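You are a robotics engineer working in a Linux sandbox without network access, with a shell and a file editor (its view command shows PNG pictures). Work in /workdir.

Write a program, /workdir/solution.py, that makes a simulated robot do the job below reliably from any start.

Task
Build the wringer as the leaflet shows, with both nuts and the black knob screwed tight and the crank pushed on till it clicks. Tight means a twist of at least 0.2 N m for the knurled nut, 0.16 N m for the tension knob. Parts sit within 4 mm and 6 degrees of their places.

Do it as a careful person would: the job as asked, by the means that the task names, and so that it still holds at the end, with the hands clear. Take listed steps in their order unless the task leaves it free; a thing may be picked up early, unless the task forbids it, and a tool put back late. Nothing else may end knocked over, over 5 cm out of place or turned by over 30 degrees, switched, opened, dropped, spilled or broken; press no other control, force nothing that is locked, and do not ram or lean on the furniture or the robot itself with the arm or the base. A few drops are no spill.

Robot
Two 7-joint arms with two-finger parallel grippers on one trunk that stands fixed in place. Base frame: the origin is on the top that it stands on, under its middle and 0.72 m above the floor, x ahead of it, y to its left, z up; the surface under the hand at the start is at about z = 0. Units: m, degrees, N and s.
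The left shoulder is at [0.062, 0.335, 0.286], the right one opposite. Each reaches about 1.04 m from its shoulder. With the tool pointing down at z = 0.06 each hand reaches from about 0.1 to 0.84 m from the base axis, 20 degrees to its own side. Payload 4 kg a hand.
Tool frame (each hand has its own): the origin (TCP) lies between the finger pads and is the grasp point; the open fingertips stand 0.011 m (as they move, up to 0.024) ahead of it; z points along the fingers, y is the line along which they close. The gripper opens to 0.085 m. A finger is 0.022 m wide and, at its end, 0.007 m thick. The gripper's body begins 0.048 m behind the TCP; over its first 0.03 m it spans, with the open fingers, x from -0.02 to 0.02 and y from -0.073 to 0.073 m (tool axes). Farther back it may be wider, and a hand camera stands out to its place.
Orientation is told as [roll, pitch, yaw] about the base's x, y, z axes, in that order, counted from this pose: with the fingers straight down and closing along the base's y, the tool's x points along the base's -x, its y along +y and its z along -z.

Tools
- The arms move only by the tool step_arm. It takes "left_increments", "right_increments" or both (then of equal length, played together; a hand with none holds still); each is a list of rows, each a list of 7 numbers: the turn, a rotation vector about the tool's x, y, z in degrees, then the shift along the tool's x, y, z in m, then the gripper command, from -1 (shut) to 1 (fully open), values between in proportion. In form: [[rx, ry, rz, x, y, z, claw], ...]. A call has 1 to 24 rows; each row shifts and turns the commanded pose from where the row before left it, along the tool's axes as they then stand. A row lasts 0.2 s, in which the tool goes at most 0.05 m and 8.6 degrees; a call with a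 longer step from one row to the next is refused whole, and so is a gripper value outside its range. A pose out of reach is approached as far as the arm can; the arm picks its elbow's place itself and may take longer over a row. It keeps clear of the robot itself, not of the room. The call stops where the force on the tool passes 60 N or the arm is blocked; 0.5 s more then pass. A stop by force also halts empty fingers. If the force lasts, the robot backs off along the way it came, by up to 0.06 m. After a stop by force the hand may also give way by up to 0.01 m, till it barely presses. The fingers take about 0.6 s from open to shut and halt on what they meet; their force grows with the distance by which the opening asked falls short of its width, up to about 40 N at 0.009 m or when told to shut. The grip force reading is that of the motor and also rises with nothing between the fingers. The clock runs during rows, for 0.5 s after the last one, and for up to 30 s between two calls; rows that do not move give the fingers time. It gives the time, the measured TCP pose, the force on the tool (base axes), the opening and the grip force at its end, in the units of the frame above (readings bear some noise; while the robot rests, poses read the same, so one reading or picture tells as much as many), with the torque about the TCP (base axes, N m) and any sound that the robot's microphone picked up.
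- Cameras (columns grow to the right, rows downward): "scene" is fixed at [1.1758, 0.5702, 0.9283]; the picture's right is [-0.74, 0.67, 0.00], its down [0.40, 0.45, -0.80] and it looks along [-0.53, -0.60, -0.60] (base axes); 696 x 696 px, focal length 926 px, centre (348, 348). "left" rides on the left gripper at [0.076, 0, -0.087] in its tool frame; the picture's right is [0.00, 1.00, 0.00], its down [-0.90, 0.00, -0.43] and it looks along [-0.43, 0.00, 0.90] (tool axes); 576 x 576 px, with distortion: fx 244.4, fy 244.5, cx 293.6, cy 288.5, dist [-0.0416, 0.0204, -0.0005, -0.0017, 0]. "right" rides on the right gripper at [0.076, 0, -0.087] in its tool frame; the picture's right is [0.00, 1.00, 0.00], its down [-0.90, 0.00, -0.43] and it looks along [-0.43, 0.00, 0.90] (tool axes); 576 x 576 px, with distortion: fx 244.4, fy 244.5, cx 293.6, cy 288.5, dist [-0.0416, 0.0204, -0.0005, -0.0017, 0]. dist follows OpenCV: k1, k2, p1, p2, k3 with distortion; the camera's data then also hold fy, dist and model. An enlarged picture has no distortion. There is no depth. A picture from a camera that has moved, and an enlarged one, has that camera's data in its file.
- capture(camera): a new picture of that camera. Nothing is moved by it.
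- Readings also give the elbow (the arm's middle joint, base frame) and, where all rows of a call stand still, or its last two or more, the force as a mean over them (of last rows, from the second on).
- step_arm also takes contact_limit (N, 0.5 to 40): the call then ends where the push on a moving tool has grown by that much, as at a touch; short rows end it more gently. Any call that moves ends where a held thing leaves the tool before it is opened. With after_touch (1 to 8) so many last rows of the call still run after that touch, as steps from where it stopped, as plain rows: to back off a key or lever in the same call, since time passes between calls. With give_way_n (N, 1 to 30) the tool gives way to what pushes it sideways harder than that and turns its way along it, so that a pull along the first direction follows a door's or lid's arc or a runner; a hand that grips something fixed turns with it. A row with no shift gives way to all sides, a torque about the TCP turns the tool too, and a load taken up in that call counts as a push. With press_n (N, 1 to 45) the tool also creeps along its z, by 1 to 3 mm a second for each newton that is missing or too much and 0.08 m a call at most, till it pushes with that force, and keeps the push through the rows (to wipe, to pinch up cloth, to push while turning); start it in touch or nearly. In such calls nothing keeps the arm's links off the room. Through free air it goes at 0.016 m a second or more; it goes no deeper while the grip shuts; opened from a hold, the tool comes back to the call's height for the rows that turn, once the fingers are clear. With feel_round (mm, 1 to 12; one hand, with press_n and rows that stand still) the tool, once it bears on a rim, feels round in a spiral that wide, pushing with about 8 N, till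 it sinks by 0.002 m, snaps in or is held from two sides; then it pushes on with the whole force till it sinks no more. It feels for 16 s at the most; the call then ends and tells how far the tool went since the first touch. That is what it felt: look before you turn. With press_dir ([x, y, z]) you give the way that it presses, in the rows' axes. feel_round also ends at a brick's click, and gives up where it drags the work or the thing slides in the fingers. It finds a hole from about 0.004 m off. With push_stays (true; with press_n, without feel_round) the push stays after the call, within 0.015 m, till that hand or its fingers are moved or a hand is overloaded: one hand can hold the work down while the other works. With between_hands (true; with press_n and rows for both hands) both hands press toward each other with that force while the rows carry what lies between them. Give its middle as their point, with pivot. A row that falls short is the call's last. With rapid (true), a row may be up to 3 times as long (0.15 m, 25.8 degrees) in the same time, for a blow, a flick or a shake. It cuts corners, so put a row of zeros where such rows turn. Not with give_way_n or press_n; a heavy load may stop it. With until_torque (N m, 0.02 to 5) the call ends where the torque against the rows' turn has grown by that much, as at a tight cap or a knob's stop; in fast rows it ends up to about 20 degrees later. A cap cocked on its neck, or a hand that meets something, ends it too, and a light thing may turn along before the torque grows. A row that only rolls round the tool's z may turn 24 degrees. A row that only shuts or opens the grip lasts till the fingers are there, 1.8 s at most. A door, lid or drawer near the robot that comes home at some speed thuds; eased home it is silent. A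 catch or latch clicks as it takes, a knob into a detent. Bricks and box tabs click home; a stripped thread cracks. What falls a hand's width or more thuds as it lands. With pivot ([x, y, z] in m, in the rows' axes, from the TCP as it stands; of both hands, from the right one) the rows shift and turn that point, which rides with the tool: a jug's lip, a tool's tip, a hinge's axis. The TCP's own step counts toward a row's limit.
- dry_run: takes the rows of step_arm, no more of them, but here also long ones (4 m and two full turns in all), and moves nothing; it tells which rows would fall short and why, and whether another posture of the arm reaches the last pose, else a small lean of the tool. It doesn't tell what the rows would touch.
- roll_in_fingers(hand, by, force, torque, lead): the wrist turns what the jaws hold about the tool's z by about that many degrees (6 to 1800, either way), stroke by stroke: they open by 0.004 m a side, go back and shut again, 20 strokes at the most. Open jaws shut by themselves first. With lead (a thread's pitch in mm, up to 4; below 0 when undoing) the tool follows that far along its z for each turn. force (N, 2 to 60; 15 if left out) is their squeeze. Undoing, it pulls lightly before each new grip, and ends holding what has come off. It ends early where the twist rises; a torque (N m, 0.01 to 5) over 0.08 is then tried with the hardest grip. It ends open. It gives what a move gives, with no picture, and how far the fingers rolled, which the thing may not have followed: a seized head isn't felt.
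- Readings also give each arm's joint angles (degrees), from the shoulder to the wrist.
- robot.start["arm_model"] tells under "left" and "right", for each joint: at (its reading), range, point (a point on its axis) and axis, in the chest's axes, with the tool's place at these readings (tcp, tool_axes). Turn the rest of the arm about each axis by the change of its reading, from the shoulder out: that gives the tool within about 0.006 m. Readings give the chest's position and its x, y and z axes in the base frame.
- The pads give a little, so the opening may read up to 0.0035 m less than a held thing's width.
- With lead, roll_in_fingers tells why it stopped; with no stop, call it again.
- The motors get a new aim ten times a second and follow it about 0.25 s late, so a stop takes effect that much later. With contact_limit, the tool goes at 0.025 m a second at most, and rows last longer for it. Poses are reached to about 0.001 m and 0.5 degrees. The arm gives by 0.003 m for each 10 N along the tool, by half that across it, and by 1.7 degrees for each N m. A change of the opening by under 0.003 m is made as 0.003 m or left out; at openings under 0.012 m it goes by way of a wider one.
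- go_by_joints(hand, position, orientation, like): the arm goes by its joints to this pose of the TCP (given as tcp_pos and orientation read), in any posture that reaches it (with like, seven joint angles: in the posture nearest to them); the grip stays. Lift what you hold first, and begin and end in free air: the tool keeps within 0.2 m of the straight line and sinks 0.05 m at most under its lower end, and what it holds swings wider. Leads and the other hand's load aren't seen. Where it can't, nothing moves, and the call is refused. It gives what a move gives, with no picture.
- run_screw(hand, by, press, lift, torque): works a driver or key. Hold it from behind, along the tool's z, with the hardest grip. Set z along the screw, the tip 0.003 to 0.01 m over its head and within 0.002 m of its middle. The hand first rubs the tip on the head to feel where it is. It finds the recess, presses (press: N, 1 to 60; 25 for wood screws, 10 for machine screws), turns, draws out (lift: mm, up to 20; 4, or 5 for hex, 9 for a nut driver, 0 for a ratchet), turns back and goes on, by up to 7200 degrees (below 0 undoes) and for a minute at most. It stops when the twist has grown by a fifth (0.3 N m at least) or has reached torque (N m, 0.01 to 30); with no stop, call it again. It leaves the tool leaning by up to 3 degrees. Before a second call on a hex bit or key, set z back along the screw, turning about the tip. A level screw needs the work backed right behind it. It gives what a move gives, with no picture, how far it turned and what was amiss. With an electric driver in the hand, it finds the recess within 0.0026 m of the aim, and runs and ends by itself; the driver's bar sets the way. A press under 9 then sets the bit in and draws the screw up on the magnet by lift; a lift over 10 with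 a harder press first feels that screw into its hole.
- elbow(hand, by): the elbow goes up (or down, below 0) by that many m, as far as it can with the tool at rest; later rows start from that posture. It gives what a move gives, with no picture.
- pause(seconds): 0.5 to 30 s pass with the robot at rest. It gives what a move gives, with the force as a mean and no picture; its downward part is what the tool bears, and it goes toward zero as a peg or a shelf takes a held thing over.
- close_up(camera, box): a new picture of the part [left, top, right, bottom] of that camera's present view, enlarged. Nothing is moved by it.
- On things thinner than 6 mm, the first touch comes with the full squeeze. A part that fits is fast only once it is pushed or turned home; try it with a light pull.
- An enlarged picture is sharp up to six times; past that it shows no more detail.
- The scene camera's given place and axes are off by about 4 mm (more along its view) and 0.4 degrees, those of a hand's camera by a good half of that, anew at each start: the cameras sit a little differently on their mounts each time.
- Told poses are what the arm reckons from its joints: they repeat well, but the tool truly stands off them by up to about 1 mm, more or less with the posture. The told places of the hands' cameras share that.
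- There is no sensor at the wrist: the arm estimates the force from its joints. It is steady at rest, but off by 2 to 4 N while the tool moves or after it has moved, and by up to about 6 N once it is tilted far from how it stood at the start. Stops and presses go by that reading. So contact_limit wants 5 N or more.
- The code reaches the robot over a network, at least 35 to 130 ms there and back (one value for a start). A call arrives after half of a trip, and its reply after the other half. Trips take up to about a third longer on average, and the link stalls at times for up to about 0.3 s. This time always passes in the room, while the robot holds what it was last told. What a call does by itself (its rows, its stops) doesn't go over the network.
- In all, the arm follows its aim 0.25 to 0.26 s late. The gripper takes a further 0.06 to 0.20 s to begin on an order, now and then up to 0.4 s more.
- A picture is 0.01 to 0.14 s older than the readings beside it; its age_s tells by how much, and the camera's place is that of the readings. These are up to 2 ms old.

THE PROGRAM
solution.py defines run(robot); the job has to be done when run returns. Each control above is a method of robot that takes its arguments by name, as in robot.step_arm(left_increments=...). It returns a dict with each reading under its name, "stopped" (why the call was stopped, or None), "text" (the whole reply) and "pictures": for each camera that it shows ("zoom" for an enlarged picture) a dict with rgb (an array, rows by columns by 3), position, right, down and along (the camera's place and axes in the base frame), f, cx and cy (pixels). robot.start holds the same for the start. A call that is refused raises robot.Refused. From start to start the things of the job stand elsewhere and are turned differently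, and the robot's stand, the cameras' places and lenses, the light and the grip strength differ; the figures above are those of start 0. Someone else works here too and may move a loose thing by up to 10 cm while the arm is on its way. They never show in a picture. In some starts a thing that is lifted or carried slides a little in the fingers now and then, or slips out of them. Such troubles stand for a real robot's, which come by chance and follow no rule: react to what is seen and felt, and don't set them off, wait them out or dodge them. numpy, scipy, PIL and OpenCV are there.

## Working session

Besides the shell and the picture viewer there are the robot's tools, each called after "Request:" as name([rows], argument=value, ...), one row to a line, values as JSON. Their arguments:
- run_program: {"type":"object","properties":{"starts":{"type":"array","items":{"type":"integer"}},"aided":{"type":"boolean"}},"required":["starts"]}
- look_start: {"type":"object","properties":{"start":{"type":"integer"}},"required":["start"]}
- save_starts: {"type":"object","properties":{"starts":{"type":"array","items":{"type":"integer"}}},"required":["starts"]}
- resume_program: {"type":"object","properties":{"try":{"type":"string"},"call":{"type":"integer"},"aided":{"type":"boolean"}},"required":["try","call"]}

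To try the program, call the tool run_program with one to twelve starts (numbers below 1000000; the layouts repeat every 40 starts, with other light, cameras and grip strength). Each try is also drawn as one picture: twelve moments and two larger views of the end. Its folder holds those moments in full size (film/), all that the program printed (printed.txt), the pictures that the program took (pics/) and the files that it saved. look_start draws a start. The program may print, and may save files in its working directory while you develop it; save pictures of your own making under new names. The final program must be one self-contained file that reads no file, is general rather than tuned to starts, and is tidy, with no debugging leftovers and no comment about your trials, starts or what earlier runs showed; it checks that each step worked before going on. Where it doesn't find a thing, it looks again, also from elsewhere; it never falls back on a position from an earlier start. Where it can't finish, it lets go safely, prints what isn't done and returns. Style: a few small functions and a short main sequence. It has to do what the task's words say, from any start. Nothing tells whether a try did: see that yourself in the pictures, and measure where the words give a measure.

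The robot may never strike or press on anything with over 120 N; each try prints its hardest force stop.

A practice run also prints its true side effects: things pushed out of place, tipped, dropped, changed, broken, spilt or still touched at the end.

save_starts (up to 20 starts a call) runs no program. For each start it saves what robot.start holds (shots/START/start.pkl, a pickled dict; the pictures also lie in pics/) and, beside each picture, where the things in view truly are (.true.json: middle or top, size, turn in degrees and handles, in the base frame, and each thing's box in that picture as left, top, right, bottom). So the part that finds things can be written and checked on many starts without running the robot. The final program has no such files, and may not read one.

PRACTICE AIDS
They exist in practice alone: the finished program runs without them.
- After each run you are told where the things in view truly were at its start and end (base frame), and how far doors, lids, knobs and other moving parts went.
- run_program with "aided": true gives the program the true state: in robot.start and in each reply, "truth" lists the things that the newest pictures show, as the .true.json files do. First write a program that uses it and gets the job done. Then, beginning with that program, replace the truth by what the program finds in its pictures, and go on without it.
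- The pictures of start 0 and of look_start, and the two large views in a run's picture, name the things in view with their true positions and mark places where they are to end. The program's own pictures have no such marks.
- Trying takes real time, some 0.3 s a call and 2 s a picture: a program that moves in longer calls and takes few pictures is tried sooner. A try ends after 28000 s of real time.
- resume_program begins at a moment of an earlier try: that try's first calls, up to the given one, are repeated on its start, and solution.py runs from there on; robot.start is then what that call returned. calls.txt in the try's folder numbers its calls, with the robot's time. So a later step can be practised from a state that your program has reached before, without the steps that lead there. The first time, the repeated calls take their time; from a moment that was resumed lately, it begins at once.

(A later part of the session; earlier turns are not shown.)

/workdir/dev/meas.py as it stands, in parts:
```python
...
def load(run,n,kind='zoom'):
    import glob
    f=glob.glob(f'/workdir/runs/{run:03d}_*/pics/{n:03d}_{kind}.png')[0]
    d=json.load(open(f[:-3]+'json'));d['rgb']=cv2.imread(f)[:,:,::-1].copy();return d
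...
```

View /workdir/runs/025_start15012/film.png

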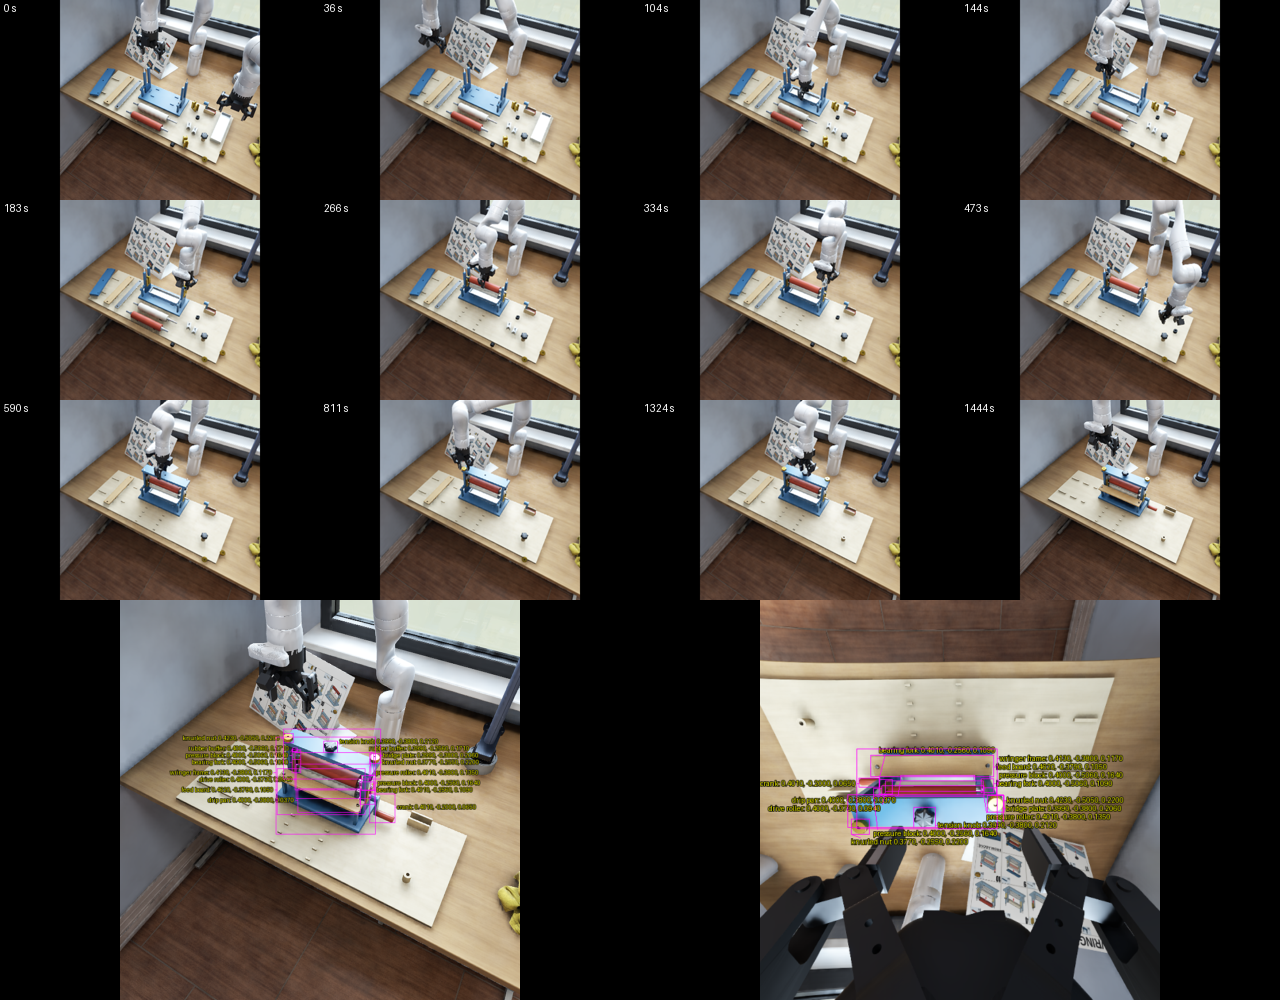

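Request:
run_program(starts=[21015,22016,23017,24020,25021,26023,27024,28026,29027,30028], aided=false)

```text
start 21015: the program ran to its end; ended at 1389 s after 473 calls; force stops 0; side effects: none; picture: runs/026_start21015/film.png
truly, at the start (base frame, m): drip pan middle [0.316, 0.062, 0.02], turned -7.0 degrees; drive roller middle [0.541, -0.321, 0.03], turned 180.0 degrees; pressure roller middle [0.614, -0.33, 0.03], turned 180.0 degrees; bearing fork middle [0.353, -0.136, 0.039], turned 32.0 degrees; pressure block middle [0.517, -0.072, 0.032], turned 76.0 degrees; rubber buffer middle [0.637, -0.143, 0.017], turned 149.0 degrees; bearing fork middle [0.519, -0.125, 0.039], turned -51.0 degrees; pressure block middle [0.423, -0.126, 0.032], turned -11.0 degrees; rubber buffer middle [0.593, -0.131, 0.017], turned 126.0 degrees; pressure bar middle [0.485, -0.545, 0.021], turned 180.0 degrees; bridge plate middle [0.485, -0.715, 0.024], turned 180.0 degrees; feed board middle [0.485, -0.623, 0.021], turned 180.0 degrees; knurled nut middle [0.486, 0.024, 0.017], turned -116.0 degrees; knurled nut middle [0.55, 0.113, 0.01], turned 164.0 degrees; tension knob middle [0.553, -0.005, 0.036], turned 90.0 degrees; crank middle [0.361, -0.044, 0.049], turned -180.0 degrees
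truly, at the end (base frame, m): drip pan middle [0.4, -0.331, 0.037], turned -90.0 degrees; drive roller middle [0.4, -0.323, 0.094], turned 0.0 degrees; pressure roller middle [0.4, -0.332, 0.136], turned 180.0 degrees; bearing fork middle [0.4, -0.206, 0.109], turned -90.0 degrees; pressure block middle [0.399, -0.456, 0.164], turned 90.0 degrees; rubber buffer middle [0.399, -0.206, 0.171], turned 131.0 degrees; bearing fork middle [0.4, -0.456, 0.109], turned -90.0 degrees; pressure block middle [0.399, -0.206, 0.164], turned -90.0 degrees; rubber buffer middle [0.398, -0.456, 0.171], turned 106.0 degrees; pressure bar middle [0.399, -0.331, 0.183], turned 90.0 degrees; bridge plate middle [0.4, -0.331, 0.206], turned 90.0 degrees; feed board middle [0.461, -0.331, 0.105], turned 90.0 degrees; knurled nut middle [0.423, -0.455, 0.22], turned 162.0 degrees; knurled nut middle [0.377, -0.205, 0.22], turned 50.0 degrees; tension knob middle [0.4, -0.331, 0.212], turned 30.0 degrees; crank middle [0.401, -0.15, 0.065], turned -177.0 degrees

start 22016: the program ran to its end; ended at 1408 s after 505 calls; force stops 0; side effects: none; picture: runs/026_start22016/film.png
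truly, at the start (base frame, m): drip pan middle [0.435, 0.105, 0.021], turned 180.0 degrees; drive roller middle [0.541, -0.271, 0.03], turned 180.0 degrees; pressure roller middle [0.614, -0.28, 0.03], turned 180.0 degrees; bearing fork middle [0.436, -0.037, 0.039], turned -61.0 degrees; pressure block middle [0.379, -0.072, 0.032], turned -164.0 degrees; rubber buffer middle [0.622, -0.096, 0.017], turned -140.0 degrees; bearing fork middle [0.501, -0.066, 0.039], turned -169.0 degrees; pressure block middle [0.53, -0.015, 0.032], turned 90.0 degrees; rubber buffer middle [0.557, -0.063, 0.017], turned 7.0 degrees; pressure bar middle [0.485, -0.495, 0.021], turned 180.0 degrees; bridge plate middle [0.456, -0.703, 0.021], turned -6.0 degrees; feed board middle [0.485, -0.573, 0.021], turned 180.0 degrees; knurled nut middle [0.656, 0.053, 0.009], turned 60.0 degrees; knurled nut middle [0.659, 0.115, 0.008], turned 30.0 degrees; tension knob middle [0.588, 0.1, 0.027], turned -3.0 degrees; crank middle [0.361, 0.006, 0.049], turned -180.0 degrees
truly, at the end (base frame, m): drip pan middle [0.4, -0.28, 0.037], turned 90.0 degrees; drive roller middle [0.4, -0.273, 0.094], turned 180.0 degrees; pressure roller middle [0.401, -0.281, 0.135], turned 0.0 degrees; bearing fork middle [0.4, -0.406, 0.109], turned -90.0 degrees; pressure block middle [0.4, -0.155, 0.164], turned 90.0 degrees; rubber buffer middle [0.399, -0.156, 0.171], turned -163.0 degrees; bearing fork middle [0.4, -0.156, 0.109], turned 90.0 degrees; pressure block middle [0.4, -0.406, 0.164], turned 90.0 degrees; rubber buffer middle [0.399, -0.406, 0.171], turned -18.0 degrees; bridge plate middle [0.4, -0.281, 0.206], turned 90.0 degrees; feed board middle [0.461, -0.281, 0.105], turned 90.0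 degrees; knurled nut middle [0.423, -0.406, 0.22], turned -18.0 degrees; knurled nut middle [0.377, -0.156, 0.22], turned 46.0 degrees; tension knob middle [0.4, -0.281, 0.212], turned 166.0 degrees; crank middle [0.401, -0.1, 0.065], turned -1.0 degrees; wringer frame middle [0.412, -0.281, 0.117], turned 90.0 degrees

start 23017: the program ran to its end; ended at 1466 s after 521 calls; force stops 0; side effects: none; picture: runs/026_start23017/film.png
truly, at the start (base frame, m): drip pan middle [0.286, 0.011, 0.021], turned -2.0 degrees; drive roller middle [0.491, -0.371, 0.03], turned 180.0 degrees; pressure roller middle [0.564, -0.38, 0.03], turned 180.0 degrees; bearing fork middle [0.409, -0.151, 0.039], turned 116.0 degrees; pressure block middle [0.469, -0.176, 0.032], turned -124.0 degrees; rubber buffer middle [0.555, -0.19, 0.017], turned -175.0 degrees; bearing fork middle [0.482, -0.109, 0.039], turned -17.0 degrees; pressure block middle [0.539, -0.133, 0.032], turned 179.0 degrees; rubber buffer middle [0.606, -0.149, 0.012], turned -101.0 degrees; pressure bar middle [0.435, -0.595, 0.021], turned -180.0 degrees; bridge plate middle [0.407, -0.766, 0.024], turned -9.0 degrees; feed board middle [0.435, -0.673, 0.021], turned -180.0 degrees; knurled nut middle [0.539, -0.058, 0.017], turned -180.0 degrees; knurled nut middle [0.603, -0.078, 0.011], turned -138.0 degrees; tension knob middle [0.504, 0.012, 0.027], turned 33.0 degrees; crank middle [0.311, -0.094, 0.049], turned -180.0 degrees
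truly, at the end (base frame, m): drip pan middle [0.35, -0.38, 0.037], turned -90.0 degrees; drive roller middle [0.35, -0.373, 0.094], turned 180.0 degrees; pressure roller middle [0.349, -0.382, 0.135], turned 180.0 degrees; bearing fork middle [0.349, -0.506, 0.109], turned 90.0 degrees; pressure block middle [0.35, -0.506, 0.164], turned -90.0 degrees; rubber buffer middle [0.351, -0.506, 0.171], turned 167.0 degrees; bearing fork middle [0.35, -0.256, 0.109], turned -90.0 degrees; pressure block middle [0.35, -0.256, 0.164], turned 90.0 degrees; rubber buffer middle [0.35, -0.256, 0.171], turned -116.0 degrees; pressure bar middle [0.351, -0.382, 0.183], turned 90.0 degrees; bridge plate middle [0.35, -0.38, 0.206], turned -90.0 degrees; feed board middle [0.412, -0.381, 0.105], turned 90.0 degrees; knurled nut middle [0.372, -0.505, 0.22], turned 142.0 degrees; knurled nut middle [0.327, -0.255, 0.22], turned -111.0 degrees; tension knob middle [0.35, -0.38, 0.212], turned 16.0 degrees; crank middle [0.35, -0.2, 0.065], turned -179.0 degrees
Trying again: the fingers did not close on the part.
Trying again: the knob is no longer where it was.

start 24020: the program ran to its end; ended at 1506 s after 577 calls; force stops 0; side effects: none; picture: runs/026_start24020/film.png
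truly, at the start (base frame, m): drip pan middle [0.42, 0.054, 0.02], turned 180.0 degrees; drive roller middle [0.491, -0.371, 0.03], turned 180.0 degrees; pressure roller middle [0.564, -0.38, 0.03], turned 180.0 degrees; bearing fork middle [0.58, -0.136, 0.039], turned 81.0 degrees; pressure block middle [0.436, -0.169, 0.032], turned 110.0 degrees; rubber buffer middle [0.592, -0.189, 0.017], turned -11.0 degrees; bearing fork middle [0.488, -0.098, 0.039], turned 76.0 degrees; pressure block middle [0.387, -0.194, 0.032], turned -175.0 degrees; rubber buffer middle [0.338, -0.163, 0.017], turned -26.0 degrees; pressure bar middle [0.435, -0.595, 0.021], turned 180.0 degrees; bridge plate middle [0.402, -0.819, 0.018], turned -155.0 degrees; feed board middle [0.435, -0.673, 0.021], turned 180.0 degrees; knurled nut middle [0.591, -0.077, 0.017], turned 153.0 degrees; knurled nut middle [0.536, -0.034, 0.017], turned -77.0 degrees; tension knob middle [0.442, -0.012, 0.026], turned -73.0 degrees; crank middle [0.311, -0.094, 0.049], turned -180.0 degrees
truly, at the end (base frame, m): drip pan middle [0.351, -0.381, 0.037], turned 90.0 degrees; drive roller middle [0.35, -0.373, 0.094], turned 180.0 degrees; pressure roller middle [0.351, -0.382, 0.135], turned 180.0 degrees; bearing fork middle [0.351, -0.506, 0.109], turned 90.0 degrees; pressure block middle [0.35, -0.506, 0.164], turned 90.0 degrees; rubber buffer middle [0.349, -0.256, 0.171], turned -34.0 degrees; bearing fork middle [0.351, -0.256, 0.109], turned -90.0 degrees; pressure block middle [0.35, -0.256, 0.164], turned 90.0 degrees; rubber buffer middle [0.349, -0.506, 0.171], turned -7.0 degrees; pressure bar middle [0.35, -0.382, 0.183], turned 90.0 degrees; bridge plate middle [0.351, -0.38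, 0.206], turned 90.0 degrees; feed board middle [0.412, -0.38, 0.105], turned 90.0 degrees; knurled nut middle [0.373, -0.505, 0.22], turned 84.0 degrees; knurled nut middle [0.327, -0.255, 0.22], turned -115.0 degrees; tension knob middle [0.351, -0.38, 0.212], turned 18.0 degrees; crank middle [0.351, -0.2, 0.065], turned -172.0 degrees
Trying again: the bar slipped out.
Trying again: the bar slipped out.
Trying again: there is no way to grip the nut.

start 25021: the program ran to its end; ended at 1322 s after 468 calls; force stops 0; side effects: none; picture: runs/026_start25021/film.png
truly, at the start (base frame, m): drip pan middle [0.42, 0.047, 0.021], turned -36.0 degrees; drive roller middle [0.541, -0.371, 0.03], turned 180.0 degrees; pressure roller middle [0.614, -0.38, 0.03], turned 180.0 degrees; bearing fork middle [0.38, -0.184, 0.039], turned 22.0 degrees; pressure block middle [0.53, -0.17, 0.032], turned 90.0 degrees; rubber buffer middle [0.47, -0.187, 0.017], turned -53.0 degrees; bearing fork middle [0.409, -0.124, 0.039], turned -149.0 degrees; pressure block middle [0.53, -0.115, 0.032], turned 90.0 degrees; rubber buffer middle [0.602, -0.21, 0.017], turned -91.0 degrees; pressure bar middle [0.485, -0.595, 0.021], turned 180.0 degrees; bridge plate middle [0.53, -0.824, 0.021], turned 39.0 degrees; feed board middle [0.485, -0.673, 0.021], turned 180.0 degrees; knurled nut middle [0.551, 0.036, 0.017], turned 43.0 degrees; knurled nut middle [0.655, -0.013, 0.011], turned 0.0 degrees; tension knob middle [0.553, -0.055, 0.036], turned 90.0 degrees; crank middle [0.361, -0.094, 0.049], turned -180.0 degrees
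truly, at the end (base frame, m): drip pan middle [0.399, -0.381, 0.037], turned -90.0 degrees; drive roller middle [0.4, -0.373, 0.094], turned 180.0 degrees; pressure roller middle [0.399, -0.381, 0.136], turned 180.0 degrees; bearing fork middle [0.4, -0.256, 0.109], turned -90.0 degrees; pressure block middle [0.4, -0.506, 0.164], turned 90.0 degrees; rubber buffer middle [0.401, -0.256, 0.171], turned -82.0 degrees; bearing fork middle [0.4, -0.506, 0.109], turned 90.0 degrees; pressure block middle [0.401, -0.256, 0.164], turned 90.0 degrees; rubber buffer middle [0.4, -0.506, 0.171], turned -100.0 degrees; pressure bar middle [0.401, -0.382, 0.183], turned 90.0 degrees; bridge plate middle [0.4, -0.38, 0.206], turned -90.0 degrees; feed board middle [0.462, -0.381, 0.105], turned 90.0 degrees; knurled nut middle [0.423, -0.505, 0.22], turned -48.0 degrees; knurled nut middle [0.377, -0.255, 0.22], turned -74.0 degrees; tension knob middle [0.4, -0.38, 0.212], turned 76.0 degrees; crank middle [0.401, -0.2, 0.065], turned -178.0 degrees

start 26023: the program ran to its end; ended at 1345 s after 464 calls; force stops 0; side effects: none; picture: runs/026_start26023/film.png
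truly, at the start (base frame, m): drip pan middle [0.398, 0.121, 0.021], turned 163.0 degrees; drive roller middle [0.541, -0.271, 0.03], turned 180.0 degrees; pressure roller middle [0.614, -0.28, 0.03], turned 180.0 degrees; bearing fork middle [0.45, -0.065, 0.039], turned 90.0 degrees; pressure block middle [0.538, -0.039, 0.032], turned 180.0 degrees; rubber buffer middle [0.632, -0.096, 0.017], turned 42.0 degrees; bearing fork middle [0.42, 0.004, 0.039], turned 82.0 degrees; pressure block middle [0.494, -0.019, 0.032], turned -7.0 degrees; rubber buffer middle [0.592, -0.045, 0.017], turned -45.0 degrees; pressure bar middle [0.485, -0.495, 0.021], turned 180.0 degrees; bridge plate middle [0.485, -0.665, 0.024], turned 180.0 degrees; feed board middle [0.485, -0.573, 0.021], turned 180.0 degrees; knurled nut middle [0.625, 0.042, 0.017], turned 81.0 degrees; knurled nut middle [0.581, 0.147, 0.017], turned 152.0 degrees; tension knob middle [0.553, 0.045, 0.036], turned 90.0 degrees; crank middle [0.361, 0.006, 0.049], turned -180.0 degrees
truly, at the end (base frame, m): drip pan middle [0.401, -0.28, 0.037], turned 90.0 degrees; drive roller middle [0.4, -0.273, 0.094], turned -180.0 degrees; pressure roller middle [0.4, -0.281, 0.135], turned 0.0 degrees; bearing fork middle [0.4, -0.406, 0.109], turned 90.0 degrees; pressure block middle [0.4, -0.405, 0.164], turned 90.0 degrees; rubber buffer middle [0.401, -0.155, 0.171], turned 7.0 degrees; bearing fork middle [0.4, -0.155, 0.109], turned 90.0 degrees; pressure block middle [0.4, -0.155, 0.164], turned -90.0 degrees; rubber buffer middle [0.401, -0.406, 0.171], turned -71.0 degrees; pressure bar middle [0.401, -0.281, 0.183], turned 90.0 degrees; bridge plate middle [0.4, -0.281, 0.206], turned 90.0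 degrees; feed board middle [0.462, -0.281, 0.105], turned 90.0 degrees; knurled nut middle [0.377, -0.156, 0.22], turned 57.0 degrees; knurled nut middle [0.423, -0.406, 0.22], turned 76.0 degrees; tension knob middle [0.4, -0.281, 0.212], turned 46.0 degrees; crank middle [0.401, -0.1, 0.065], turned 0.0 degrees

start 27024: the program ran to its end; ended at 1287 s after 461 calls; force stops 0; side effects: none; picture: runs/026_start27024/film.png
truly, at the start (base frame, m): drip pan middle [0.328, 0.022, 0.021], turned 178.0 degrees; drive roller middle [0.541, -0.371, 0.03], turned 180.0 degrees; pressure roller middle [0.614, -0.38, 0.03], turned 180.0 degrees; bearing fork middle [0.396, -0.179, 0.039], turned 44.0 degrees; pressure block middle [0.531, -0.179, 0.032], turned -148.0 degrees; rubber buffer middle [0.639, -0.208, 0.017], turned -35.0 degrees; bearing fork middle [0.47, -0.122, 0.039], turned 28.0 degrees; pressure block middle [0.468, -0.195, 0.032], turned -69.0 degrees; rubber buffer middle [0.61, -0.12, 0.017], turned 90.0 degrees; pressure bar middle [0.485, -0.595, 0.021], turned 180.0 degrees; bridge plate middle [0.485, -0.765, 0.024], turned -180.0 degrees; feed board middle [0.485, -0.673, 0.021], turned 180.0 degrees; knurled nut middle [0.636, 0.046, 0.017], turned 10.0 degrees; knurled nut middle [0.587, 0.06, 0.009], turned -101.0 degrees; tension knob middle [0.553, -0.055, 0.036], turned 90.0 degrees; crank middle [0.361, -0.094, 0.049], turned -180.0 degrees
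truly, at the end (base frame, m): drip pan middle [0.4, -0.38, 0.037], turned 90.0 degrees; drive roller middle [0.401, -0.373, 0.094], turned 180.0 degrees; pressure roller middle [0.399, -0.381, 0.135], turned 180.0 degrees; bearing fork middle [0.399, -0.506, 0.109], turned 90.0 degrees; pressure block middle [0.4, -0.506, 0.164], turned -90.0 degrees; rubber buffer middle [0.401, -0.256, 0.171], turned -52.0 degrees; bearing fork middle [0.4, -0.256, 0.109], turned 90.0 degrees; pressure block middle [0.401, -0.256, 0.164], turned -90.0 degrees; rubber buffer middle [0.401, -0.505, 0.171], turned 71.0 degrees; pressure bar middle [0.401, -0.382, 0.183], turned 90.0 degrees; bridge plate middle [0.4, -0.379, 0.206], turned 90.0 degrees; feed board middle [0.461, -0.38, 0.105], turned 90.0 degrees; knurled nut middle [0.423, -0.505, 0.22], turned -76.0 degrees; knurled nut middle [0.377, -0.255, 0.22], turned -130.0 degrees; tension knob middle [0.4, -0.379, 0.212], turned 76.0 degrees; crank middle [0.401, -0.2, 0.065], turned -7.0 degrees

start 28026: the program ran to its end; ended at 1579 s after 579 calls; force stops 0; side effects: none; picture: runs/026_start28026/film.png
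truly, at the start (base frame, m): drip pan middle [0.247, 0.056, 0.02], turned -5.0 degrees; drive roller middle [0.441, -0.371, 0.03], turned 180.0 degrees; pressure roller middle [0.514, -0.38, 0.03], turned 180.0 degrees; bearing fork middle [0.499, -0.096, 0.039], turned -7.0 degrees; pressure block middle [0.444, -0.134, 0.032], turned 178.0 degrees; rubber buffer middle [0.563, -0.138, 0.01], turned -91.0 degrees; bearing fork middle [0.323, -0.119, 0.039], turned 58.0 degrees; pressure block middle [0.388, -0.105, 0.032], turned -63.0 degrees; rubber buffer middle [0.537, -0.195, 0.017], turned 148.0 degrees; pressure bar middle [0.385, -0.595, 0.021], turned 180.0 degrees; bridge plate middle [0.385, -0.765, 0.024], turned 180.0 degrees; feed board middle [0.385, -0.673, 0.021], turned 180.0 degrees; knurled nut middle [0.326, -0.053, 0.017], turned 91.0 degrees; knurled nut middle [0.538, -0.069, 0.017], turned -180.0 degrees; tension knob middle [0.401, 0.009, 0.026], turned 45.0 degrees; crank middle [0.261, -0.094, 0.049], turned -180.0 degrees
truly, at the end (base frame, m): drip pan middle [0.3, -0.38, 0.037], turned -90.0 degrees; drive roller middle [0.3, -0.373, 0.094], turned 180.0 degrees; pressure roller middle [0.301, -0.382, 0.135], turned 180.0 degrees; bearing fork middle [0.3, -0.506, 0.109], turned -90.0 degrees; pressure block middle [0.299, -0.256, 0.164], turned 90.0 degrees; rubber buffer middle [0.299, -0.255, 0.171], turned 37.0 degrees; bearing fork middle [0.3, -0.256, 0.109], turned 90.0 degrees; pressure block middle [0.299, -0.506, 0.164], turned -90.0 degrees; rubber buffer middle [0.299, -0.505, 0.171], turned 136.0 degrees; bridge plate middle [0.3, -0.379, 0.206], turned 90.0 degrees; feed board middle [0.361, -0.38, 0.105],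 turned 90.0 degrees; knurled nut middle [0.323, -0.505, 0.22], turned -3.0 degrees; knurled nut middle [0.277, -0.255, 0.22], turned 140.0 degrees; tension knob middle [0.3, -0.379, 0.212], turned 137.0 degrees; crank middle [0.3, -0.2, 0.065], turned -179.0 degrees; wringer frame middle [0.312, -0.38, 0.117], turned 90.0 degrees

start 29027: the program ran to its end; ended at 1309 s after 560 calls; force stops 0; side effects: none; picture: runs/026_start29027/film.png
truly, at the start (base frame, m): drip pan middle [0.3, 0.076, 0.021], turned -17.0 degrees; drive roller middle [0.491, -0.321, 0.03], turned 180.0 degrees; pressure roller middle [0.564, -0.33, 0.03], turned 180.0 degrees; bearing fork middle [0.309, -0.132, 0.039], turned -15.0 degrees; pressure block middle [0.535, -0.121, 0.032], turned -118.0 degrees; rubber buffer middle [0.349, -0.103, 0.017], turned -87.0 degrees; bearing fork middle [0.368, -0.157, 0.039], turned -94.0 degrees; pressure block middle [0.48, -0.065, 0.032], turned 90.0 degrees; rubber buffer middle [0.434, -0.105, 0.017], turned 168.0 degrees; pressure bar middle [0.435, -0.545, 0.021], turned 180.0 degrees; bridge plate middle [0.41, -0.762, 0.021], turned 21.0 degrees; feed board middle [0.435, -0.623, 0.021], turned 180.0 degrees; knurled nut middle [0.538, 0.099, 0.017], turned -8.0 degrees; knurled nut middle [0.607, -0.106, 0.009], turned 92.0 degrees; tension knob middle [0.531, -0.002, 0.027], turned 80.0 degrees; crank middle [0.311, -0.044, 0.049], turned -180.0 degrees
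truly, at the end (base frame, m): drip pan middle [0.351, -0.33, 0.037], turned -90.0 degrees; drive roller middle [0.35, -0.321, 0.094], turned 180.0 degrees; pressure roller middle [0.349, -0.33, 0.135], turned 0.0 degrees; bearing fork middle [0.35, -0.455, 0.109], turned -90.0 degrees; pressure block middle [0.35, -0.204, 0.164], turned -90.0 degrees; rubber buffer middle [0.351, -0.204, 0.171], turned -92.0 degrees; bearing fork middle [0.35, -0.205, 0.109], turned -90.0 degrees; pressure block middle [0.35, -0.456, 0.164], turned 90.0 degrees; rubber buffer middle [0.35, -0.456, 0.171], turned 144.0 degrees; pressure bar middle [0.351, -0.33, 0.183], turned 90.0 degrees; bridge plate middle [0.35, -0.329, 0.206], turned -90.0 degrees; feed board middle [0.435, -0.623, 0.021], turned 180.0 degrees; knurled nut middle [0.373, -0.455, 0.22], turned -85.0 degrees; knurled nut middle [0.327, -0.205, 0.22], turned 97.0 degrees; tension knob middle [0.532, -0.007, 0.021], turned 104.0 degrees; crank middle [0.311, -0.044, 0.049], turned -180.0 degrees
Trying again: the knob slipped out.
Trying again: there is no way to grip the knob.
Trying again: there is no way to grip the knob.
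Trying again: there is no way to grip the knob.
Trying again: there is no way to grip the knob.
Trying again: there is no way to grip the knob.
Trying again: there is no way to grip the knob.
Trying again: there is no way to grip the knob.
Trying again: there is no way to grip the knob.
Trying again: there is no way to grip the knob.
Trying again: there is no way to grip the knob.
Trying again: there is no way to grip the knob.
Trying again: there is no way to grip the knob.
Trying again: there is no way to grip the knob.
Trying again: there is no way to grip the knob.
Trying again: there is no way to grip the knob.
Trying again: there is no way to grip the knob.
Stopped: the knob could not be fitted. Not done: knob, feed board, crank.

start 30028: the program ran to its end; ended at 1531 s after 581 calls; force stops 0; side effects: none; picture: runs/026_start30028/film.png
truly, at the start (base frame, m): drip pan middle [0.385, 0.055, 0.021], turned 180.0 degrees; drive roller middle [0.491, -0.321, 0.03], turned 180.0 degrees; pressure roller middle [0.564, -0.33, 0.03], turned 180.0 degrees; bearing fork middle [0.366, -0.122, 0.039], turned -118.0 degrees; pressure block middle [0.521, -0.12, 0.032], turned 119.0 degrees; rubber buffer middle [0.592, -0.16, 0.017], turned -30.0 degrees; bearing fork middle [0.447, -0.083, 0.039], turned 152.0 degrees; pressure block middle [0.59, -0.099, 0.032], turned -172.0 degrees; rubber buffer middle [0.306, -0.15, 0.017], turned 176.0 degrees; pressure bar middle [0.435, -0.545, 0.021], turned 180.0 degrees; bridge plate middle [0.435, -0.715, 0.024], turned 180.0 degrees; feed board middle [0.435, -0.623, 0.021], turned 180.0 degrees; knurled nut middle [0.453, -0.009, 0.017], turned -124.0 degrees; knurled nut middle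 [0.379, -0.012, 0.017], turned -147.0 degrees; tension knob middle [0.552, -0.033, 0.027], turned 73.0 degrees; crank middle [0.311, -0.044, 0.049], turned -180.0 degrees
truly, at the end (base frame, m): drip pan middle [0.351, -0.33, 0.037], turned 90.0 degrees; drive roller middle [0.35, -0.323, 0.094], turned 180.0 degrees; pressure roller middle [0.351, -0.331, 0.135], turned 180.0 degrees; bearing fork middle [0.35, -0.205, 0.109], turned -90.0 degrees; pressure block middle [0.349, -0.455, 0.164], turned 90.0 degrees; rubber buffer middle [0.348, -0.455, 0.171], turned -73.0 degrees; bearing fork middle [0.35, -0.456, 0.109], turned 90.0 degrees; pressure block middle [0.35, -0.206, 0.164], turned 90.0 degrees; rubber buffer middle [0.349, -0.206, 0.171], turned 97.0 degrees; pressure bar middle [0.349, -0.33, 0.183], turned 90.0 degrees; bridge plate middle [0.35, -0.329, 0.206], turned 90.0 degrees; feed board middle [0.412, -0.33, 0.105], turned 90.0 degrees; knurled nut middle [0.373, -0.455, 0.22], turned 173.0 degrees; knurled nut middle [0.327, -0.205, 0.22], turned 77.0 degrees; tension knob middle [0.35, -0.329, 0.212], turned 32.0 degrees; crank middle [0.35, -0.15, 0.065], turned -178.0 degrees
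Trying again: the knob slipped out.
Trying again: the nut slipped out.
```

```bash
cd /workdir && cp solution.py dev/solution_v024.py && rm -rf src_bak6 && cp -r src src_bak6; ls runs/026_start29027/film; ls runs/026_start29027/pics | grep png | tail -12; cat dev/mont.py; sed -n 36,75p runs/026_start29027/calls.txt | tr '\n' ';'; cat dev/lib.py
```

```text
00_0s.png
01_36s.png
02_120s.png
03_161s.png
04_201s.png
05_257s.png
06_349s.png
07_451s.png
08_560s.png
09_789s.png
10_1100s.png
11_1309s.png
588_zoom.png
589_zoom.png
590_zoom.png
591_zoom.png
593_zoom.png
594_zoom.png
595_zoom.png
596_zoom.png
598_zoom.png
599_zoom.png
600_zoom.png
601_zoom.png
import sys,glob,cv2,numpy as np,os
def mont(files,out,cols=3,size=520):
    ims=[]
    for f in files:
        im=cv2.imread(f);im=cv2.resize(im,(size,int(size*im.shape[0]/im.shape[1])),interpolation=cv2.INTER_AREA)
        cv2.putText(im,os.path.basename(f)[:-4],(4,16),0,0.5,(0,255,0),1);ims.append(im)
    while len(ims)%cols:ims.append(ims[0]*0)
    cv2.imwrite(out,np.vstack([np.hstack(ims[i:i+cols]) for i in range(0,len(ims),cols)]),[1,90])
if __name__=='__main__':
    mont(sys.argv[4:],sys.argv[1],int(sys.argv[2]),int(sys.argv[3]))
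36 62.9 s close_up;37 63.0 s close_up;38 63.0 s close_up;39 95.6 s step_arm;40 95.7 s close_up;41 95.7 s close_up;42 95.8 s close_up;43 95.9 s close_up;44 98.1 s step_arm;45 98.2 s close_up;46 98.2 s close_up;47 98.3 s close_up;48 98.4 s close_up;49 100.4 s step_arm;50 103.3 s step_arm;51 104.7 s step_arm;52 106.3 s step_arm;53 107.5 s step_arm;54 112.9 s step_arm;55 114.9 s step_arm;56 114.9 s close_up;57 115.0 s close_up;58 115.1 s close_up;59 115.1 s close_up;60 116.8 s step_arm;61 118.3 s step_arm;62 119.7 s step_arm;63 121.9 s step_arm;64 122.7 s step_arm;65 122.8 s close_up;66 122.8 s close_up;67 122.9 s close_up;68 123.0 s close_up;69 132.2 s step_arm;70 134.3 s step_arm;71 134.4 s close_up;72 137.8 s step_arm;73 137.9 s close_up;74 140.1 s step_arm;75 143.0 s step_arm;import glob,pickle,os,time,sys,re
for f in sorted(glob.glob('/workdir/src/*.py')):exec(compile(open(f).read(),f,'exec'))
np.set_printoptions(precision=1,suppress=True,linewidth=200)
cv2.setNumThreads(1)
_d=open('/workdir/dev/data.py').read();exec(_d[_d.index('def draw'):])
_d=open('/workdir/dev/trace.py').read();exec(_d[_d.index('NAMES='):_d.index("traced('find'")]);exec(_d[_d.index('def brief'):_d.index('def state')])
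class T:truth=[]
def bench_of(s):
    b=Bench();b.board,b.frame=s['board'],s['frame'];b.last_seen={KINDS[k]:v for k,v in s.get('last_seen',{}).items()}
    b.loose=[Part(KINDS[n],a) for n,a in s['loose']];b.fitted+=[Part(KINDS[n],a) for n,a in s['fitted'] if n!='holder'];return b
def looks(run):
    out={};d=f'/workdir/runs/{run}';files=sorted(glob.glob(d+'/pics/*_zoom.png'),key=lambda p:int(os.path.basename(p).split('_')[0]));i=0
    with open(d+'/looks.pkl','rb') as f:
        while True:
            try:r=pickle.load(f)
            except EOFError:break
            r['files']=files[i:i+len(r['tiles'])];i+=len(r['tiles']);out[r['n']]=r
    return out
def view_of(r):
    return View([t|{'rgb':cv2.imread(f)[...,::-1].copy()} for t,f in zip(r['tiles'],r['files'])],r['mount'],r['correction'],r['opening'])
RIGHT=Hand.__new__(Hand);RIGHT.side=-1;RIGHT.barred=[]
```

View /workdir/runs/026_start29027/film.png

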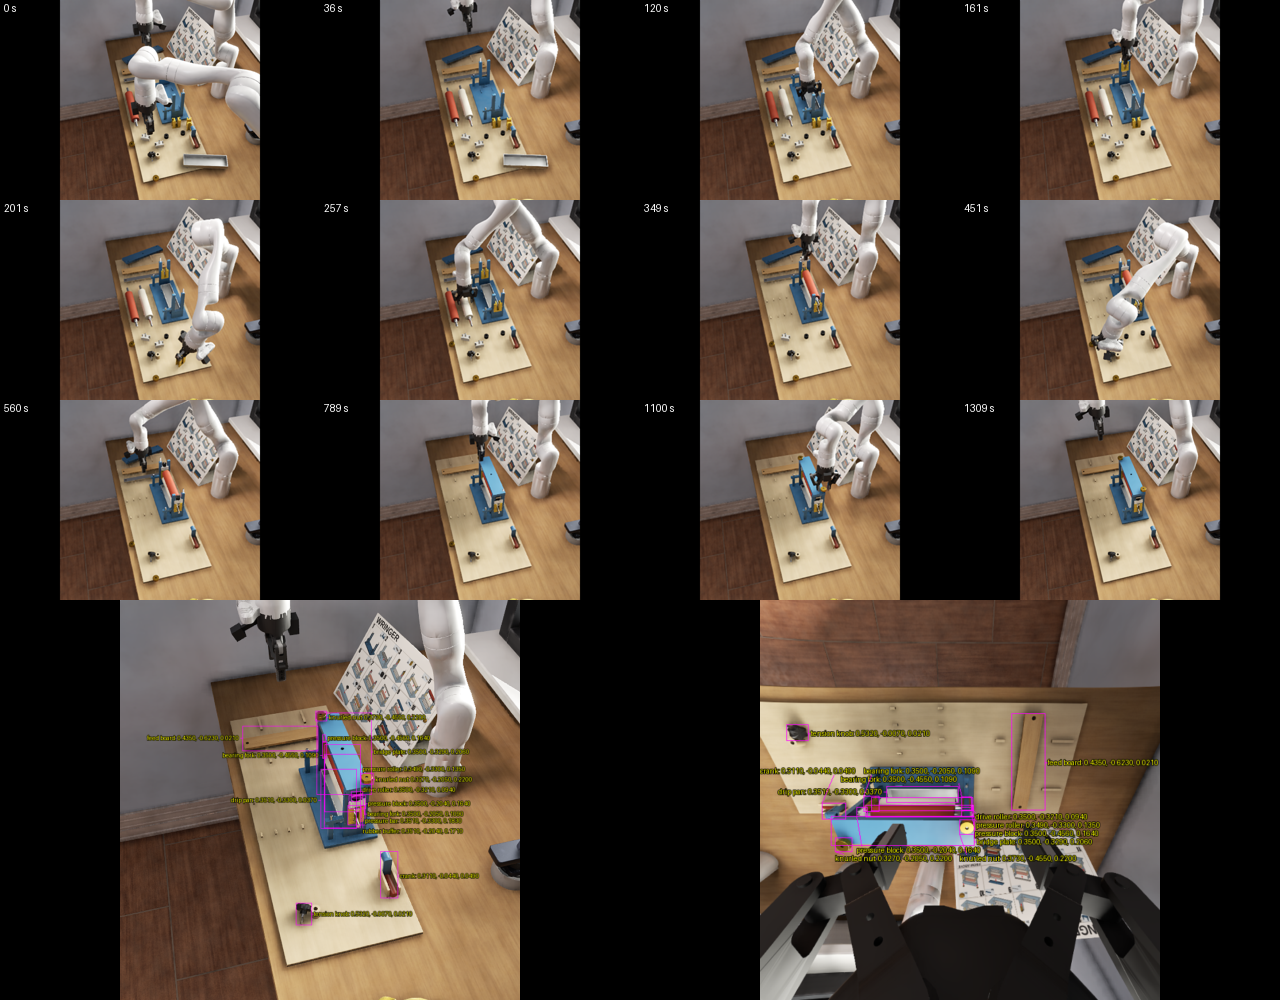

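```bash
cd /workdir && python3 - <<'EOF'
import json,glob,cv2,numpy as np,os
ims=[]
fs=sorted(glob.glob('runs/026_start29027/pics/*_zoom.png'),key=lambda p:int(os.path.basename(p).split('_')[0]))
print(open(fs[0][:-3]+'json').read())
for f in fs:
    j=json.load(open(f[:-3]+'json'));j=j.get('camera',j) if isinstance(j.get('camera'),dict) else j
    d=np.array([.527,-.005,.022])-j['position'];z=d@j['along']
    if z<.05:continue
    u,v=j['f']*(d@j['right'])/z+j['cx'],j['f']*(d@j['down'])/z+j['cy'];s=j['f']/z*.05
    if s*.4<u<576-s*.4 and s*.4<v<576-s*.4:
        k=100/s;im=cv2.warpAffine(cv2.imread(f),np.array([[k,0,100-k*u],[0,k,100-k*v]]),(200,200));cv2.putText(im,os.path.basename(f)[:3]+f' {z:.2f}',(2,14),0,.5,(0,255,0));ims.append(im)
print(len(ims));ims=ims[:24]
while len(ims)%6:ims.append(ims[0]*0)
cv2.imwrite('/tmp/m.jpg',np.vstack([np.hstack(ims[i:i+6]) for i in range(0,len(ims),6)]))
EOF
cat dev/t_drop.py dev/t_hard.py
```

```text
{"position": [0.4251, -0.376, 0.4796], "right": [-0.007, -0.9888, -0.1487], "down": [-0.9338, -0.0467, 0.3548], "along": [-0.3578, 0.1412, -0.923], "f": 920.3, "cx": 551.3, "cy": 245.5, "age_s": 0.038}
47
exec(open('/workdir/dev/lib.py').read())
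STEPS=[(st,se) for st in LEAFLET for se in st.seats]
UPS={'fork':[Z,Y,X,-Z],'block':[Z,Y,X],'buffer':[Z,X],'nut':[Z,-Z,X],'knob':[X,Y,-Z,(0.93,0,0.37)],'crank':[X,-X],'bar':[Z],'bridge':[Z],'feed board':[Z],'drip pan':[Z],'drive roller':[Z],'pressure roller':[Z]}
def one(a):
    n,seed=a;rng=np.random.default_rng(seed*100+n);run=['019_start3','019_start5','019_start36'][seed%3]
    b=bench_of(pickle.load(open(f'/workdir/runs/{run}/state{n}.pkl','rb'))['bench']);step,seat=STEPS[n];k=step.kind
    part=[p for p in b.loose if p.kind is k][0];p0=apply(part.at,k.shape.middle)
    for _ in range(500):
        xy=p0+rng.uniform(0,0.6)*(b.frame[:3,3]-p0)+rng.normal(0,60,3);up=UPS[k.name][rng.integers(len(UPS[k.name]))]
        rest=turn(Z,rng.uniform(0,360))@swing(unit(up),Z)
        for floor in (0,9):
            at=pose(np.r_[xy[:2],floor]-apply(rest,k.shape.middle)*(1,1,0)+Z*laid(k,rest,0)[1])@rest
            g=min(min(gap(k.shape,at,o,oa),gap(o,oa,k.shape,at)) for o,oa in b.bodies(part))
            if g>-0.3:break
        if g>-0.3:break
    part.at=at;out=f'{k.name} up{np.round(up,1)} at{apply(inverse(b.frame)@at,k.shape.middle)} gap {min(gap(k.shape,at,o,oa) for o,oa in b.bodies(part)[1:]):.0f}:';t=time.time();ok=False;cs=[]
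    for i in range(5):
        p=plan_step(b,step,seat,part,RIGHT)
        if p.cost==np.inf:break
        cs.append(round(p.cost))
        if p.seats:ok=True;break
        part.at=b.frame@p.goal
    return k.name,ok,len(cs),time.time()-t,out+str(cs)
import multiprocessing as mp,collections
R=mp.Pool(2).map(one,[(n,s) for n in map(int,sys.argv[2:]) for s in range(int(sys.argv[1]))],1)
for k in dict.fromkeys(r[0] for r in R):
    r=[x for x in R if x[0]==k];print(k,'ok',sum(x[1] for x in r),'/',len(r),'moves',collections.Counter(x[2] for x in r if x[1]),f'max {max(x[3] for x in r):.0f}s')
    for x in r:
        if not x[1]:print('    ',x[4],f'{x[3]:.0f}s')
exec(open('/workdir/dev/lib.py').read())
STEPS=[(st,se) for st in LEAFLET for se in st.seats]
def follow(b,n,label):
    step,seat=STEPS[n];out=label+':'
    for k in range(5):
        t=time.time();p=min((plan_step(b,step,seat,q,RIGHT) for q in b.loose if q.kind is step.kind),key=lambda p:p.cost);t=time.time()-t
        if p.cost==np.inf:out+=f' **{step.kind.name} NONE [{t:.0f}s]';break
        out+=f" {'' if p.seats else 'RELAY-'}{step.kind.name[:5]} {p.cost:.1f}(w{p.grip.width} c{p.grip.cost} {lean(p.tool):.0f}/{lean(b.frame@p.goal@p.grip.at):.0f})[{t:.0f}s]"
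        if p.seats:break
        p.part.at=b.frame@p.goal
    print(out,flush=True)
def one(a):
    run,n=a.split(':');n=int(n)
    follow(bench_of(pickle.load(open(f'/workdir/runs/{run}/state{n}.pkl','rb'))['bench']),n,a)
if __name__=='__main__':
    import multiprocessing as mp
    mp.Pool(2).map(one,sys.argv[1:],1)
```

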